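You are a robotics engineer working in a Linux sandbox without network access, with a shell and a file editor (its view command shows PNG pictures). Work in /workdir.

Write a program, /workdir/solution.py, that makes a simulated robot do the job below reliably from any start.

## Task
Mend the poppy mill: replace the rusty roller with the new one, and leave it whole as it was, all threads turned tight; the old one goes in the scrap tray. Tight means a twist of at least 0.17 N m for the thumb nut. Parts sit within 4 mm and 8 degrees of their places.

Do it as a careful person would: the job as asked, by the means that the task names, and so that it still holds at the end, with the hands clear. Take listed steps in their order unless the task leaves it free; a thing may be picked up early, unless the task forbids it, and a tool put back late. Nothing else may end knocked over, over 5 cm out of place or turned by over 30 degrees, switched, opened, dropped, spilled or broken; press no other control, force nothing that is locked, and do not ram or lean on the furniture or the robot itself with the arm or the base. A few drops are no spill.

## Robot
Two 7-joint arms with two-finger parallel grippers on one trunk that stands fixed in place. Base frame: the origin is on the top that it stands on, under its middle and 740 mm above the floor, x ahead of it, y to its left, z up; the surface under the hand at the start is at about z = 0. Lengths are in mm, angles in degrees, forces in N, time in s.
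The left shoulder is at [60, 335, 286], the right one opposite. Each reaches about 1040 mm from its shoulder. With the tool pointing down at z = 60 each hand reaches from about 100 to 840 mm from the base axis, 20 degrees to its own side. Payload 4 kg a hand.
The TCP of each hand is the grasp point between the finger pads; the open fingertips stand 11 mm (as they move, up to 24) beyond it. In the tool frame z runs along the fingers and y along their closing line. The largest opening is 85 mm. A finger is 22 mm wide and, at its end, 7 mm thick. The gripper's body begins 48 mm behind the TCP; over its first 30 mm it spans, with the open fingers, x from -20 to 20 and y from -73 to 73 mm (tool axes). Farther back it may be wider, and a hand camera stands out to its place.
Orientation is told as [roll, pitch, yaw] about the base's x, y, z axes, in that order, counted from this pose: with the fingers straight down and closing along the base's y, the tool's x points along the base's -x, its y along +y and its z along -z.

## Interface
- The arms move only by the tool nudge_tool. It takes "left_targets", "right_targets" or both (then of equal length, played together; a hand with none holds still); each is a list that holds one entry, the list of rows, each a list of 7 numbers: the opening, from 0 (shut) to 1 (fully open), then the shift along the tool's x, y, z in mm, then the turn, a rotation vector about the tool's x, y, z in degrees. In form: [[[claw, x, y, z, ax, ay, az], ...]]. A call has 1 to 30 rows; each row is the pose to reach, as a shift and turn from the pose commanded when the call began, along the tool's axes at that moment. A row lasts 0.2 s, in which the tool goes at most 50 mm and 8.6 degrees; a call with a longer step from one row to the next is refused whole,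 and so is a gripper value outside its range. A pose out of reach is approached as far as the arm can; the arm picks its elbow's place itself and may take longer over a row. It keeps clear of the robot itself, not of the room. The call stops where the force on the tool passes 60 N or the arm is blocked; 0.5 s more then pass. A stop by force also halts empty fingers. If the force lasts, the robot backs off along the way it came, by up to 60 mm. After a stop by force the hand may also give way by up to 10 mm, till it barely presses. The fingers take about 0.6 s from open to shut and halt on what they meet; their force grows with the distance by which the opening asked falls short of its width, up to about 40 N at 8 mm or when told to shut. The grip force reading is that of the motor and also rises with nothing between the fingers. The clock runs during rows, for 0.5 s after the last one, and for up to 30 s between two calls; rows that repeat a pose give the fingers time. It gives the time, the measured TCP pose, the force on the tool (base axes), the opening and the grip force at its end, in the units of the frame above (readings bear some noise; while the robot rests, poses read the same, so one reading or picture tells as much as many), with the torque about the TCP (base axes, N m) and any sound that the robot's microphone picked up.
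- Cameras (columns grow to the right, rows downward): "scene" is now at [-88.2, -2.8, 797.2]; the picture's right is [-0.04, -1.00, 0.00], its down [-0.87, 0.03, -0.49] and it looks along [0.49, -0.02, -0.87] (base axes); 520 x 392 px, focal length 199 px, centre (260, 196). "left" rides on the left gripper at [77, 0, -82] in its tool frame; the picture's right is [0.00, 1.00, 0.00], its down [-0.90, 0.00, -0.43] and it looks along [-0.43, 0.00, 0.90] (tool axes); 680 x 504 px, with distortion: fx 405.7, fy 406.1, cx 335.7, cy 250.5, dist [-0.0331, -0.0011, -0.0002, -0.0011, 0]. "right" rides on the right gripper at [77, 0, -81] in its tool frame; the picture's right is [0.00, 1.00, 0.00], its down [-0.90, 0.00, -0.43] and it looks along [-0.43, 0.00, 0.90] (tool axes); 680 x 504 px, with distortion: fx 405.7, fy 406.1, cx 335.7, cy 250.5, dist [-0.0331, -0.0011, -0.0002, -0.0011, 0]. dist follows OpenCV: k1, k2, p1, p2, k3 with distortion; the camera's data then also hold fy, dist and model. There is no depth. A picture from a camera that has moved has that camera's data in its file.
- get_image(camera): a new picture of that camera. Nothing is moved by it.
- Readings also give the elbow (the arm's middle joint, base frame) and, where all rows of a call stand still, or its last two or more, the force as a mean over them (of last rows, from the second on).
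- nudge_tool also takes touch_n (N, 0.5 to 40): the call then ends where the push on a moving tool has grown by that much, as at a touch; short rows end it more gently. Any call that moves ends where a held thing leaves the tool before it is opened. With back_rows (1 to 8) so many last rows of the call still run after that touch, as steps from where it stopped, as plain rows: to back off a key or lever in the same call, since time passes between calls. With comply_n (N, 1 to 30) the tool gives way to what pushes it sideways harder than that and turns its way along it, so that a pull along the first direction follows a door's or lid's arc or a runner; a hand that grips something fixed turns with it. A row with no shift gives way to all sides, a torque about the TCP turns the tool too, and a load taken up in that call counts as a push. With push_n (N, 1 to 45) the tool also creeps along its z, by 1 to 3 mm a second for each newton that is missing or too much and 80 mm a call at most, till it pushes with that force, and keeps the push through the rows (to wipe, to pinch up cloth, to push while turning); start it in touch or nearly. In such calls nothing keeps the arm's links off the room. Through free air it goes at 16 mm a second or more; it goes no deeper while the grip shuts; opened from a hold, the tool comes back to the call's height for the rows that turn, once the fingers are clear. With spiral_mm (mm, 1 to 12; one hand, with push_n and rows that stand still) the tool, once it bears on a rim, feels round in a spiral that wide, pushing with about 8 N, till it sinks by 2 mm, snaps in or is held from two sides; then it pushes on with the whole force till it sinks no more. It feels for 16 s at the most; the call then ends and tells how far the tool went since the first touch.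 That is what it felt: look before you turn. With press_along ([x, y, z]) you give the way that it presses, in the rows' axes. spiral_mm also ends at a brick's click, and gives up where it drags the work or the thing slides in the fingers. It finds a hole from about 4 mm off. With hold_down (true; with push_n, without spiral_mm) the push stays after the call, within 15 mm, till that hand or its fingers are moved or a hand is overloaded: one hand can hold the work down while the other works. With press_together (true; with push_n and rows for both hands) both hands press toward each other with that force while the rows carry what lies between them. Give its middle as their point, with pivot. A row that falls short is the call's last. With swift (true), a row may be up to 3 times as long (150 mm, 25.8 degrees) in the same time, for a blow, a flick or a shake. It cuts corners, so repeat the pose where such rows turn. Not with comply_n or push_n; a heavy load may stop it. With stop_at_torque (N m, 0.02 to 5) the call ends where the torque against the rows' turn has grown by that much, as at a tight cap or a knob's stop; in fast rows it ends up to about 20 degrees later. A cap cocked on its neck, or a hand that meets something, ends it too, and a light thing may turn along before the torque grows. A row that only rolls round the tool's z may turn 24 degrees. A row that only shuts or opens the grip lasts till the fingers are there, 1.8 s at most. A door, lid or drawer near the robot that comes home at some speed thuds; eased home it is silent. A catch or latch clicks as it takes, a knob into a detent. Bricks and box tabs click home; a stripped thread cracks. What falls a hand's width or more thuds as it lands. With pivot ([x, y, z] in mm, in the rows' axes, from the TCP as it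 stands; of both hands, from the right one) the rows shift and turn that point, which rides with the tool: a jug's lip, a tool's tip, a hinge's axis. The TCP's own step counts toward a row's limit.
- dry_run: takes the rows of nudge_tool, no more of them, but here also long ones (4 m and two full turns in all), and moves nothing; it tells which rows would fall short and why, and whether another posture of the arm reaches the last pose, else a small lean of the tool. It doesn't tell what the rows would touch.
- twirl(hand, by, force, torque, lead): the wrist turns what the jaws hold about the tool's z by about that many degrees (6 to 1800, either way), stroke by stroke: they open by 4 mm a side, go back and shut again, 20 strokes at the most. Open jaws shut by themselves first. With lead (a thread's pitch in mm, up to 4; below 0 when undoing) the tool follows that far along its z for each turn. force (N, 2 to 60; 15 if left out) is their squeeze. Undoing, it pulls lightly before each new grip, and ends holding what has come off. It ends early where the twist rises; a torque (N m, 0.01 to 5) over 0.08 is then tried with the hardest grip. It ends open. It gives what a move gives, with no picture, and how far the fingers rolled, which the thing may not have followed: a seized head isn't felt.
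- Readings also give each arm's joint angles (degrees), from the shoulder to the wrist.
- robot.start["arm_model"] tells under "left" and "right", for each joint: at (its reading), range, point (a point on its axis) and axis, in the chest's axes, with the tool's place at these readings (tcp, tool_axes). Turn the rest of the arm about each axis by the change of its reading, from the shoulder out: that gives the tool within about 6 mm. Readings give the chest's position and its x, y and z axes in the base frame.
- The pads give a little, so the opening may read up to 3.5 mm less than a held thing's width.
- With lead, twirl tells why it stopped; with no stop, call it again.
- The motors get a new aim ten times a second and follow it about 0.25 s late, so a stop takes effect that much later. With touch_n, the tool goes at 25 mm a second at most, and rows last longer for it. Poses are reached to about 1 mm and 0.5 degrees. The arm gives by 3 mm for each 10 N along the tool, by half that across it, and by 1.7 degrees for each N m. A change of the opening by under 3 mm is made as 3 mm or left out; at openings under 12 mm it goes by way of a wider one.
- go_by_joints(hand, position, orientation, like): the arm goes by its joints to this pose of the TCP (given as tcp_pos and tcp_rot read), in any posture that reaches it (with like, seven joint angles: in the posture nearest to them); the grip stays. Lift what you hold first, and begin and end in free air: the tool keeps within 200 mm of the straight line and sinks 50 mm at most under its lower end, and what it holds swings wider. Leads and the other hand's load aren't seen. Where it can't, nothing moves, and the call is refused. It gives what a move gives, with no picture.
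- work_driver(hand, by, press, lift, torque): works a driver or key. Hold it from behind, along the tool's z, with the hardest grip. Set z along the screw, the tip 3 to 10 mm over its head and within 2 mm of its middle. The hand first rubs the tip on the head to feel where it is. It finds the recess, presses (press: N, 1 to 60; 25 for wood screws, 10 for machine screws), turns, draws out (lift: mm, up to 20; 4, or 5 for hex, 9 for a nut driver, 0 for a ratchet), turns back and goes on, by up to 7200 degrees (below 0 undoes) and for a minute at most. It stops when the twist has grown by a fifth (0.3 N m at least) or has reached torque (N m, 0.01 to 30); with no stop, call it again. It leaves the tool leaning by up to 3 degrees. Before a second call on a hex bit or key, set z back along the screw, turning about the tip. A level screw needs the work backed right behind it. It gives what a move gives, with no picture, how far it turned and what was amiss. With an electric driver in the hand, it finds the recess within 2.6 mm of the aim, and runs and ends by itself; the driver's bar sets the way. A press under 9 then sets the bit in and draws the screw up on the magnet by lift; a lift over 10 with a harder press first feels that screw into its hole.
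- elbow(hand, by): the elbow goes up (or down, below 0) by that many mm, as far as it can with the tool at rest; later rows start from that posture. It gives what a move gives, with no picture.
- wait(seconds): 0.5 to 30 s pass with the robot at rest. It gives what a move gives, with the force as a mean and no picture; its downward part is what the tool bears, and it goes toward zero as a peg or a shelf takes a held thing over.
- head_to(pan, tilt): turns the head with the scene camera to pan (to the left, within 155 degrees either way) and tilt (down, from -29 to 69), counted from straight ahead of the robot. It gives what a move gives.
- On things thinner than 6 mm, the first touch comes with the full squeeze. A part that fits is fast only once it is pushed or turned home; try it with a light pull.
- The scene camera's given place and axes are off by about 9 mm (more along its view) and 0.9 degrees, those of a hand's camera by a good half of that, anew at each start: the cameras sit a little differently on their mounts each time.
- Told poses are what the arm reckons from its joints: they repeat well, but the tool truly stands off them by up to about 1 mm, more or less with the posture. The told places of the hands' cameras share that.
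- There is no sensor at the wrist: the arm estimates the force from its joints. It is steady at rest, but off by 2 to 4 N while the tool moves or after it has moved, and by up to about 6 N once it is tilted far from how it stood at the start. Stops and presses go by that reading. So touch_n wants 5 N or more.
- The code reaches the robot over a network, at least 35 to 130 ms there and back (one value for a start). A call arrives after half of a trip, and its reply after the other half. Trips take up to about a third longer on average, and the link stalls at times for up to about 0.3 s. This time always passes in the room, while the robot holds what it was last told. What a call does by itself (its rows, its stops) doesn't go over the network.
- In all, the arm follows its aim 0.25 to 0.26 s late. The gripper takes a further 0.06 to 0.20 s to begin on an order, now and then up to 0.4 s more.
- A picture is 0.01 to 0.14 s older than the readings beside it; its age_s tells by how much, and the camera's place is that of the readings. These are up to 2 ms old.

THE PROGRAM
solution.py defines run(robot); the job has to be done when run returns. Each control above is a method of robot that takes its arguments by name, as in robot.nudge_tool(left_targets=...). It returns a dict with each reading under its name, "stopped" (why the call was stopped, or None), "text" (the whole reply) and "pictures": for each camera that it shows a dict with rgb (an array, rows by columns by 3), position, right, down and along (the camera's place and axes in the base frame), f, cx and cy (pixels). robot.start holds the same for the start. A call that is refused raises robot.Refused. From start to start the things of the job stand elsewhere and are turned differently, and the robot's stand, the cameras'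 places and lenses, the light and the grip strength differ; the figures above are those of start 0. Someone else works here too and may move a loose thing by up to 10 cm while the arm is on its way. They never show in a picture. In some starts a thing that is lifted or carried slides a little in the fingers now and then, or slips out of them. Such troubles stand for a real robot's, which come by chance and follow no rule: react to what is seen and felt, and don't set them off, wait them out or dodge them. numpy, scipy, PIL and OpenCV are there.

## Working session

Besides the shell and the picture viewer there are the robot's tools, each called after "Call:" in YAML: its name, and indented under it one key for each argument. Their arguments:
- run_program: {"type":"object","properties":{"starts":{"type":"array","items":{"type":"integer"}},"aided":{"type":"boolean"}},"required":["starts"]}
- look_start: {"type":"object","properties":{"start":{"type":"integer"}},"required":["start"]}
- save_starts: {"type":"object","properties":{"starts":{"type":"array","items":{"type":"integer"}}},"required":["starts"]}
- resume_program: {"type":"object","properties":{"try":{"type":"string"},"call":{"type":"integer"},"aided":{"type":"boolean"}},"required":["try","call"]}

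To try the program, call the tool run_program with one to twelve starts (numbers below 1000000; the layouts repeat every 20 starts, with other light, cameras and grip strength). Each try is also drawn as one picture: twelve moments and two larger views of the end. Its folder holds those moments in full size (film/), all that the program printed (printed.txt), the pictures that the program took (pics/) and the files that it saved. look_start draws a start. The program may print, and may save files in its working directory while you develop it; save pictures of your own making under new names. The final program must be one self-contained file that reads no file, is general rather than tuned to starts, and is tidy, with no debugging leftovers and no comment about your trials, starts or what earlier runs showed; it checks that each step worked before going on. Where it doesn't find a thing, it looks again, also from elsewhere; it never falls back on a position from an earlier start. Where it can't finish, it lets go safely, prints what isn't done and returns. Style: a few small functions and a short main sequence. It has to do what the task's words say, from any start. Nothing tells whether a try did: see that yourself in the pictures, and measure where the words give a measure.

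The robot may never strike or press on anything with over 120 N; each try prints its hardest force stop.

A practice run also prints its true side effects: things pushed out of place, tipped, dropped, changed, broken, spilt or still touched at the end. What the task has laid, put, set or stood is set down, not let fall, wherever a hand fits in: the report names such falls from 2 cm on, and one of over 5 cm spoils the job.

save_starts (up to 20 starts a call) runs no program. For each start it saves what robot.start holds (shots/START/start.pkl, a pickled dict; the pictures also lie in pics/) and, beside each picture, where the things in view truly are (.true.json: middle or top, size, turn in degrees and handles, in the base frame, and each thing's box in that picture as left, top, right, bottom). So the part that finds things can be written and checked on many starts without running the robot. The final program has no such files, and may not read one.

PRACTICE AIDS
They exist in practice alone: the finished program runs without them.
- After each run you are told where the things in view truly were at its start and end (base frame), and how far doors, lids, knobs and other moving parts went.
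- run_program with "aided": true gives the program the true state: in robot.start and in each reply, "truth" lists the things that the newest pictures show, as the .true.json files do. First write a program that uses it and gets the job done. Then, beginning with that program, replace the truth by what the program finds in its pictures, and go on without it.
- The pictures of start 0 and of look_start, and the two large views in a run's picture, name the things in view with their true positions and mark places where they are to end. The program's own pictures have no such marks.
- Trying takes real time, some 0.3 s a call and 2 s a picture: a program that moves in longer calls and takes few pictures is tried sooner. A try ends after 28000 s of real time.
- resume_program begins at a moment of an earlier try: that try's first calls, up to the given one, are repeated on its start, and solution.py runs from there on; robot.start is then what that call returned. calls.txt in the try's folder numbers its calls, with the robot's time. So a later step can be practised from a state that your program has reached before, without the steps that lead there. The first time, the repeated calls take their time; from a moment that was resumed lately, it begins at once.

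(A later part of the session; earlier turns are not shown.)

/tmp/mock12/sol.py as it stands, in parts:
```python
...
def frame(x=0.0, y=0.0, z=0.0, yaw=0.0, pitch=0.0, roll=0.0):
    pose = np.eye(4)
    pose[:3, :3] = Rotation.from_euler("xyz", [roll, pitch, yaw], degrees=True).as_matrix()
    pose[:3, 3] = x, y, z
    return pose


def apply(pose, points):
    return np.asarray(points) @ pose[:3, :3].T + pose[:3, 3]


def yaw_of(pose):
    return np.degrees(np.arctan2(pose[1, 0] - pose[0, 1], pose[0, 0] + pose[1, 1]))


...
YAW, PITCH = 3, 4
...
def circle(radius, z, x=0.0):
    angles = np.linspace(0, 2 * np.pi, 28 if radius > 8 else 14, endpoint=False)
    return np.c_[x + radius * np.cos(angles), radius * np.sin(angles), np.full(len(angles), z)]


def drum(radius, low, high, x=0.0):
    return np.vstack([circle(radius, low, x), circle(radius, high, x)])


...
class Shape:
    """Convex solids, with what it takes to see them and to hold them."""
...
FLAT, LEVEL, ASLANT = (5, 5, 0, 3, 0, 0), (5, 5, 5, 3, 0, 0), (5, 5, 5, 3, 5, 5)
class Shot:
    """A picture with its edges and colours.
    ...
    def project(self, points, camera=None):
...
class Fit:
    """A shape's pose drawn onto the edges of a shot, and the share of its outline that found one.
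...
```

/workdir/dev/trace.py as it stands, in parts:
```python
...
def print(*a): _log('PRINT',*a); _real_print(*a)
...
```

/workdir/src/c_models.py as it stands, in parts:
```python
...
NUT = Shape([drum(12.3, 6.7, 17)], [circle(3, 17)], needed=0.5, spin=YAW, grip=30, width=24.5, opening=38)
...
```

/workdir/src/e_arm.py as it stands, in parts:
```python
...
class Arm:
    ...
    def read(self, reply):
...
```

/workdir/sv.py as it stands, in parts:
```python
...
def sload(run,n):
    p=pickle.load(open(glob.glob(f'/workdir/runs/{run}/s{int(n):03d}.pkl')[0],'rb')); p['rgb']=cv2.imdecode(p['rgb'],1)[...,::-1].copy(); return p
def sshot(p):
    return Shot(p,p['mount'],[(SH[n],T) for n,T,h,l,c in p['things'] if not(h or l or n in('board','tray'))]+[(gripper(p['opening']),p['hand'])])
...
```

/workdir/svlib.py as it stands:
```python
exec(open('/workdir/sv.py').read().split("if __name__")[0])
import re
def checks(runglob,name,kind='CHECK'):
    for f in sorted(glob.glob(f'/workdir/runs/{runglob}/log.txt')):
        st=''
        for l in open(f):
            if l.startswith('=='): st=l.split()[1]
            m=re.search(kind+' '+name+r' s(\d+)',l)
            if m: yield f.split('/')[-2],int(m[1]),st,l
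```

View /workdir/pics/m.png

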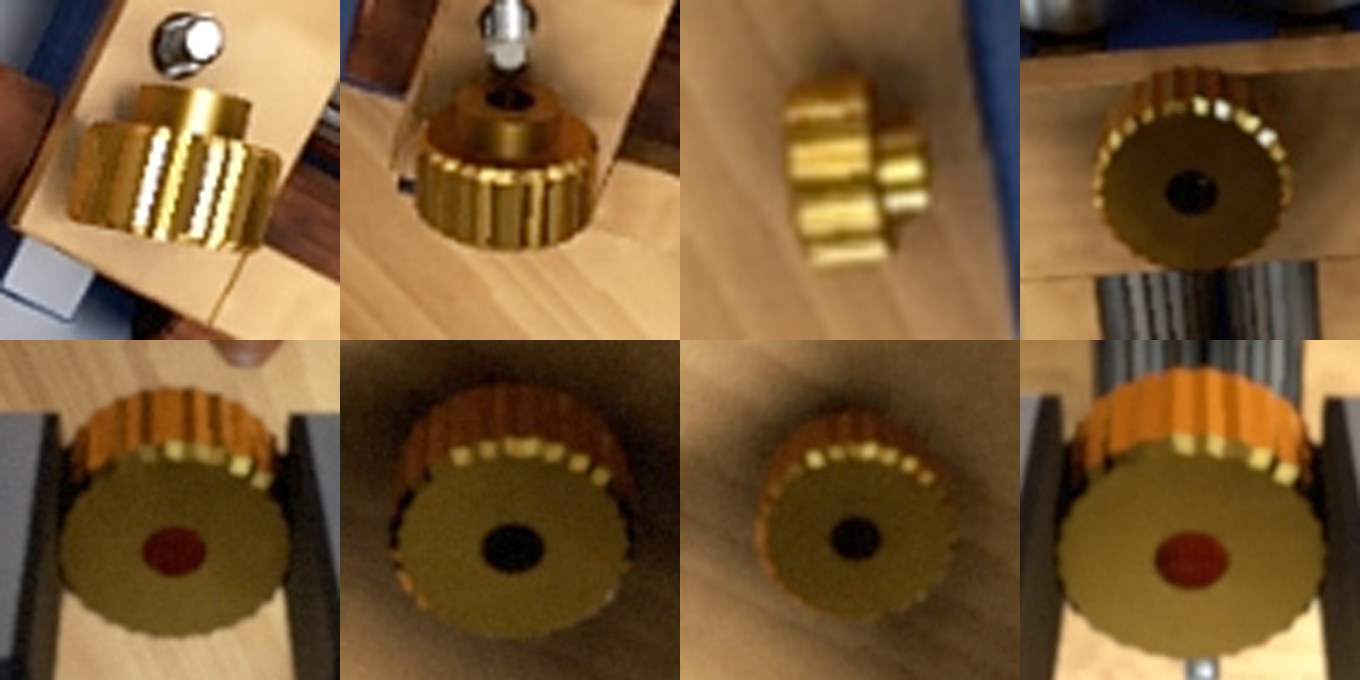

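```bash
cd /workdir; cat > t_nut.py <<'E'
exec(open('/workdir/svlib.py').read())
C=list(checks('011_*','thumb nut'))[::3]
def cone(rt,zt,rb,zb,rh=3.1): return Shape([np.vstack([circle(rb,zb),circle(rt,zt)]),drum(6.5,0,7)],[circle(rh,17)],spin=YAW)
V={'old':NUT,'cham':Shape([np.vstack([drum(11.5,6,17),drum(12.3,7,16)]),drum(6.5,0,7)],[circle(3.1,17)],spin=YAW)}
for a in [(11.5,17,12.3,6.8),(11.7,17,12.3,6.8),(11.9,17,12.3,6.8),(11.7,17,12.0,6.8),(11.7,16.7,12.2,7),(11.4,16.6,12.2,7),(12.1,16.3,12.1,7)]: V[str(a)]=cone(*a)
R={k:[] for k in V}
for run,n,st,l in C:
    p=sload(run,n); s=sshot(p); T=[T for nm,T,h,l,c in p['things'] if h][0]
    tt=[t for t in p['truth'] if t['name']=='thumb nut' and norm(np.array(t['centre'])-apply(T,(0,0,8.5)))<3 and t['tilt']<2]
    if not tt: continue
    z=tt[0]['foot_top_z'][0]; T=frame(*tt[0]['centre'][:2],z,yaw_of(p['hand']))
    for k,sh in V.items():
        a=Fit(s,sh,T,FLAT); b=Fit(s,sh,a.pose,LEVEL); c=Fit(s,sh,b.pose,ASLANT)
        R[k].append([a.support,b.support-a.support,c.support-a.support,*six(inv(T)@a.pose)[:2],six(inv(T)@b.pose)[2],six(inv(T)@c.pose)[4]])
for k,v in R.items(): v=np.array(v); print('%-24s'%k,len(v),v.mean(0),v.std(0)[3:],'min',v[:,0].min().round(2))
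E
python3 t_nut.py
```

```text
old                      85 [ 0.82 -0.01 -0.   -0.1   0.05 -0.12  0.04] [0.61 0.57 1.27 1.55] min 0.0
cham                     85 [0.82 0.02 0.03 0.33 0.04 0.93 2.04] [0.65 0.56 1.2  0.78] min 0.0
(11.5, 17, 12.3, 6.8)    85 [0.83 0.02 0.04 0.42 0.04 0.73 2.19] [0.62 0.55 1.93 1.51] min 0.0
(11.7, 17, 12.3, 6.8)    85 [0.8  0.   0.07 0.34 0.03 0.01 2.9 ] [0.62 0.51 2.47 1.9 ] min 0.0
(11.9, 17, 12.3, 6.8)    85 [0.77 0.03 0.07 0.09 0.02 0.78 0.58] [0.6  0.51 2.12 3.26] min 0.0
(11.7, 17, 12.0, 6.8)    85 [0.73 0.05 0.11 0.28 0.03 1.51 1.21] [0.63 0.51 3.05 3.28] min 0.0
(11.7, 16.7, 12.2, 7)    85 [ 0.74  0.06  0.11  0.39  0.02  2.2  -0.15] [0.65 0.5  2.7  2.93] min 0.0
(11.4, 16.6, 12.2, 7)    85 [0.75 0.06 0.11 0.59 0.02 2.48 2.01] [0.66 0.55 2.04 1.9 ] min 0.0
(12.1, 16.3, 12.1, 7)    85 [0.8  0.07 0.07 0.05 0.04 2.99 0.86] [0.7  0.54 1.11 0.84] min 0.0
```

```bash
cd /workdir; python3 lv.py 011/238 'hopper is not' 7 3 0;  python3 lv.py 011/238 'hopper is not' 3 14 1 ; python3 lv.py 011/209 'roller is not' 2 4; python3 lv.py 011/208 'met something' 3 0; python3 lv.py 011/219 '\]ps >' 4 12
```

```text
   CHECK nut s65 0.75*/0.76/0.77 at 357.3 -185.5 106 -152.8 0.2 0 moved -0.7 0.5 0 0 ERR 0.2 -0.4 0.6
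== pick hopper rt1886
#398 r c0.4 z-24 > 356.6 -186.1 210.1 y124 o37.2 F 1 1 0 
#399 r go_by > 398.7 -341.8 209.7 y-90 o37.2 F 2 1 0 J -8 11 -6 114 2 55 90
#400 r c0.4 z63 > 398.6 -342.5 146.8 y-90 o37.2 F 0 0 0 
#401 r c1.0 z0 > 398.6 -342.6 146.9 y-90 o85.2 F 0 0 0 
   CHECK hopper s66 0.22*/0.22/0.23 at 398.9 -342.1 14 -90.3 0 0 moved 0 0 0 0 ERR -68 14.4 -0.3
PRINT The hopper: the hopper is not where it was
#403 r c1.0 z-133 > 398.9 -342.5 280.4 y-90 o85.2 F 0 -1 -1 
#404 r go_by > 428.5 -342.6 280.5 y179 o85.2 F 0 0 0 J -0 10 2 100 -0 70 2
   FIND hopper s67 0.14*/0.14/0.13 0.98*/0.98/0.98 at 384.7 -409.7 14 -93.7 0 0 moved 67.7 -13.8 0 -3.4 ERR -0.7 -0.3 -0.3
#415 r go_by > 338.5 -149.3 267.9 y-63 o58.0 F 0 1 1 J 22 7 -12 107 2 66 82
#416 r c0.0 z33 > 338.8 -148.8 235.4 y-63 o58.0 F 1 2 0 
   CHECK hopper s70 0.57/0.93*/0.97 at 339.3 -148.1 152.5 -63.1 0.1 0.5 moved 0 0 0 0 ERR 0.3 -0.1 10.2
PRINT The hopper: the hopper is not where it was
== park hopper rt1969
#418 r c0.0 z-33 > 338.6 -149.0 267.7 y-63 o58.0 F 1 0 -2 
#419 r go_by > 397.4 -343.6 268.2 y-90 o58.0 F 0 -1 -1 J -12 7 -10 107 1 66 91
#420 r c0.0 z143 > 396.5 -341.9 124.3 y-91 o58.0 F 1 0 -1 
#421 r c0.0 z-1 > 397.5 -342.9 125.2 y-90 o58.0 F 1 0 0 
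#422 r c0.0 z35t > 397.1 -343.1 106.6 y-90 o58.0 F -1 1 0 TOUCH
#423 r c0.0 z-18 > 398.4 -342.9 124.9 y-91 o58.0 F -2 -1 -2 
#424 r c0.0 z0 > 396.4 -342.8 125.0 y-90 o58.0 F -1 0 0 
#425 r c0.0 z0 > 397.6 -342.6 124.5 y-90 o58.0 F -1 0 0 
#426 r c0.0 z35t > 397.8 -343.2 106.9 y-90 o58.0 F 1 -1 1 TOUCH
#427 r c0.0 z-30 > 397.1 -342.8 136.8 y-90 o58.0 F 0 -2 0 
PRINT The hopper: something is in the way
#428 r c0.0 z-143 > 396.9 -343.2 280.1 y-90 o58.0 F 0 -2 -2 
#429 r go_by > 361.9 -220.7 280.2 y179 o58.0 F 1 -2 0 J 5 4 -16 107 1 68 -22
#245 l c0.5 z30t > 309.8 212.4 63.8 y170 o46.5 F 0 0 1 
   CHECK new roller s37 0.12*/0.15/0.12 at 309.7 212.1 31 169.9 0 0 moved 0 0 0 0 ERR -6.5 64.8 -0.1
PRINT The new roller: the new roller is not where it was
#247 l c0.5 z-216 > 309.5 211.3 280.2 y170 o46.5 F 0 0 0 
#248 l go_by > 336.3 198.7 279.9 y154 o46.5 F -1 1 0 J 8 2 -18 109 1 68 0
#250 l c0.5 z-0 > 333.0 209.4 280.3 y155 o46.5 F 0 -1 2 
   FIND new roller s39 0.00*/0.00/0.00 0.55*/0.58/0.60 0.00*/0.00/0.00 0.57*/0.63/0.66 at 314.3 276.5 31 173.7 0 0 moved 6.7 -64.2 0 3.8 ERR 0.4 0.8 0.0
   CHECK rusty roller s33 0.73*/0.73/0.73 at 327.8 -9.2 75.8 164.8 10 0 moved 1.4 0 0 -0.1 ERR 0.4 -0.8 -0.2
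#212 r c0.5 z20 > 322.1 -7.6 138.4 y0,10,165 o45.7 F 1 0 0 
#213 r c0.5 z30t > 323.2 -7.3 112.6 y-0,10,165 o45.7 F 0 0 1 TOUCH
PRINT The rusty roller: the fingers met something on the way down
#316 r c0.0 z28 > 374.5 79.5 170.1 y-114 o24.4 F -1 0 -2 
#317 r c0.0 z1 > 375.4 80.5 168.7 y-114 o24.4 F -1 -1 -2 
#318 r c0.0 z-1 > 374.4 79.5 170.0 y-115 o24.4 F 0 -2 -2 
#319 r c0.0 z36t > 374.5 79.4 148.6 y-114 o24.4 F 1 1 0 TOUCH
#320 r c0.0 z0ps > 375.4 81.4 143.8 y-114 o24.1 F 1 2 -1 the right tool went since the first touch: [0.8, 1.6, -5.0] it sank and bears again, or is held from two sides; the commanded pose
#321 r c0.4 z0 > 375.4 81.4 143.7 y-114 o38.4 F 0 2 -2 
#322 r c0.4 z-50 > 375.2 81.3 193.5 y-114 o38.4 F 1 1 -1 
== screw_down nut rt1315
   CHECK mill s57 0.73* at 398.9 47.2 14 -54.5 0 0 moved 0.2 0.1 0 0 ERR 0.4 1.1 -0.3
   CHECK nut s58 0.85*/0.90/0.89 at 375.3 82.2 114.3 -114.3 -0.1 0 moved 0.1 -0.2 0 0 ERR -1.2 -0.2 2.9
#325 r c0.4 z19 > 375.4 82.2 174.0 y-114 o38.4 F 1 0 0 
#326 r c0.4 z30t > 375.9 81.8 143.9 y-114 o38.4 F 0 0 -1 
   CHECK nut s59 0.70*/0.79/0.78 at 375.3 82.4 114.3 -114.3 -0.1 0 moved -0.2 -0.2 0 0 ERR -1.4 -0.3 2.9
#328 r c0.4 z-0 > 375.1 82.2 145.6 y-114 o38.4 F 0 0 -1 
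#329 r c0.4 z1 > 375.3 82.3 143.6 y-114 o38.4 F -1 0 0 
#330 r c0.4 z-1 > 375.4 83.3 144.6 y-114 o38.4 F -1 1 0 
#331 r c0.4 z0 r-102 > 375.8 82.9 144.8 y-12 o38.4 F 0 0 0 
```

```bash
cd /workdir; python3 lv.py 011/238 'REFUSED' 4 0 0; python3 lv.py 011/238 'Stopped' 0 3; cat > t_brass.py <<'E'
exec(open('/workdir/svlib.py').read())
def brass(rgb):
    rgb=cv2.GaussianBlur(np.float32(rgb)/255,(0,0),1.5); r,g,b=rgb.transpose(2,0,1)+0.02
    wood=np.median((b/g)[(r>g)&(g>b)&(g>.25)])
    return b/g/wood,g/r,g,wood
rows=[]
for run in sorted(glob.glob('runs/01[01]_*')):
    run=run[5:]; v=[]
    for n in (12,14,19,23,24):
        try: p=sload(run,n)
        except IndexError: continue
        q,gr,g,w=brass(p['rgb']); s=Shot.__new__(Shot); s.picture=p; s.camera=np.vstack([np.transpose([p[k] for k in('right','down','along','position')]),[0,0,0,1]])@p['mount']
        if n<19: continue
        for t in p['truth']:
            if t['name']=='thumb nut':
                px=s.project(np.array(t['centre'])+circle(7.5,5)).astype(int)
                if (px>0).all() and (px<(679,503)).all(): v.append([np.median(a[px[:,1],px[:,0]]) for a in(q,gr,g)])
        bg=np.percentile(q[(gr>.6)],[1.5,5])
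    v=np.array(v); print(run[-3:],'wood%.2f'%w,'nut q',v[:,0].min().round(2),v[:,0].max().round(2),'g/r',v[:,1].min().round(2),v[:,1].max().round(2),'bg',bg,end='\n' if len(rows)%2 else ' || '); rows.append(0)
E
python3 t_brass.py
```

```text
#431 r go_by > 371.5 -248.8 279.7 y174 o58.0 F 2 -1 0 J 2 4 -13 107 1 68 -22
#433 r go_by > 404.1 -233.9 279.9 y177 o58.0 F 0 -1 -2 J 15 9 0 102 0 69 -18
#435 r go_by > 119.7 14.7 279.8 y-120 o58.0 F 1 1 -1 J 74 8 -6 103 1 69 -20
#437 r go_by > 315.3 38.3 279.6 y-140 o58.0 F -1 2 1 J 60 20 7 86 -2 73 -13
#439 REFUSED go_by_joints it found no way there; nothing moved
PRINT Stopped: too many mishaps with the hopper. Not done: install the hopper.
#462 r go_by > 397.5 -343.2 268.1 y-90 o58.0 F 2 -1 -1 J -11 7 -10 106 1 66 90
#463 r c0.0 z143 > 397.2 -342.8 124.6 y-90 o58.0 F 1 1 -1 
#464 r c0.0 z35t > 397.8 -342.9 118.0 y-90 o58.0 F 0 2 0 TOUCH
200 wood0.65 nut q 0.47 0.5 g/r 0.57 0.68 bg [0.82 0.85] || 201 wood0.60 nut q 0.38 0.55 g/r 0.66 0.72 bg [0.76 0.86]
202 wood0.60 nut q 0.39 0.43 g/r 0.64 0.67 bg [0.69 0.8 ] || 203 wood0.61 nut q 0.4 0.55 g/r 0.65 0.76 bg [0.78 0.88]
204 wood0.59 nut q 0.38 0.53 g/r 0.66 0.72 bg [0.78 0.88] || 205 wood0.61 nut q 0.48 0.52 g/r 0.68 0.69 bg [0.81 0.87]
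206 wood0.62 nut q 0.37 1.13 g/r 0.66 1.0 bg [0.75 0.82] || 207 wood0.63 nut q 0.36 1.39 g/r 0.66 1.0 bg [0.76 0.83]
210 wood0.62 nut q 0.39 1.04 g/r 0.66 0.79 bg [0.81 0.88] || 212 wood0.64 nut q 0.37 0.55 g/r 0.68 0.74 bg [0.69 0.81]
214 wood0.61 nut q 0.38 0.59 g/r 0.67 0.72 bg [0.77 0.87] || 218 wood0.61 nut q 0.39 0.63 g/r 0.65 0.76 bg [0.77 0.89]
208 wood0.61 nut q 0.37 0.59 g/r 0.64 0.8 bg [0.78 0.85] || 209 wood0.57 nut q 0.36 1.3 g/r 0.64 0.99 bg [0.73 0.87]
211 wood0.57 nut q 0.38 0.49 g/r 0.64 0.68 bg [0.73 0.88] || 213 wood0.60 nut q 0.45 1.25 g/r 0.62 0.79 bg [0.69 0.82]
215 wood0.73 nut q 0.38 1.0 g/r 0.68 1.0 bg [0.57 0.77] || 216 wood0.60 nut q 0.39 0.58 g/r 0.66 0.74 bg [0.64 0.85]
217 wood0.59 nut q 0.4 0.52 g/r 0.63 0.7 bg [0.77 0.84] || 219 wood0.57 nut q 0.37 1.13 g/r 0.61 0.86 bg [0.72 0.88]
220 wood0.62 nut q 0.39 0.86 g/r 0.66 0.84 bg [0.78 0.86] || 223 wood0.60 nut q 0.38 0.59 g/r 0.67 0.81 bg [0.75 0.88]
232 wood0.62 nut q 0.39 0.59 g/r 0.65 0.72 bg [0.64 0.83] || 238 wood0.59 nut q 0.39 0.62 g/r 0.63 0.74 bg [0.62 0.85]
```

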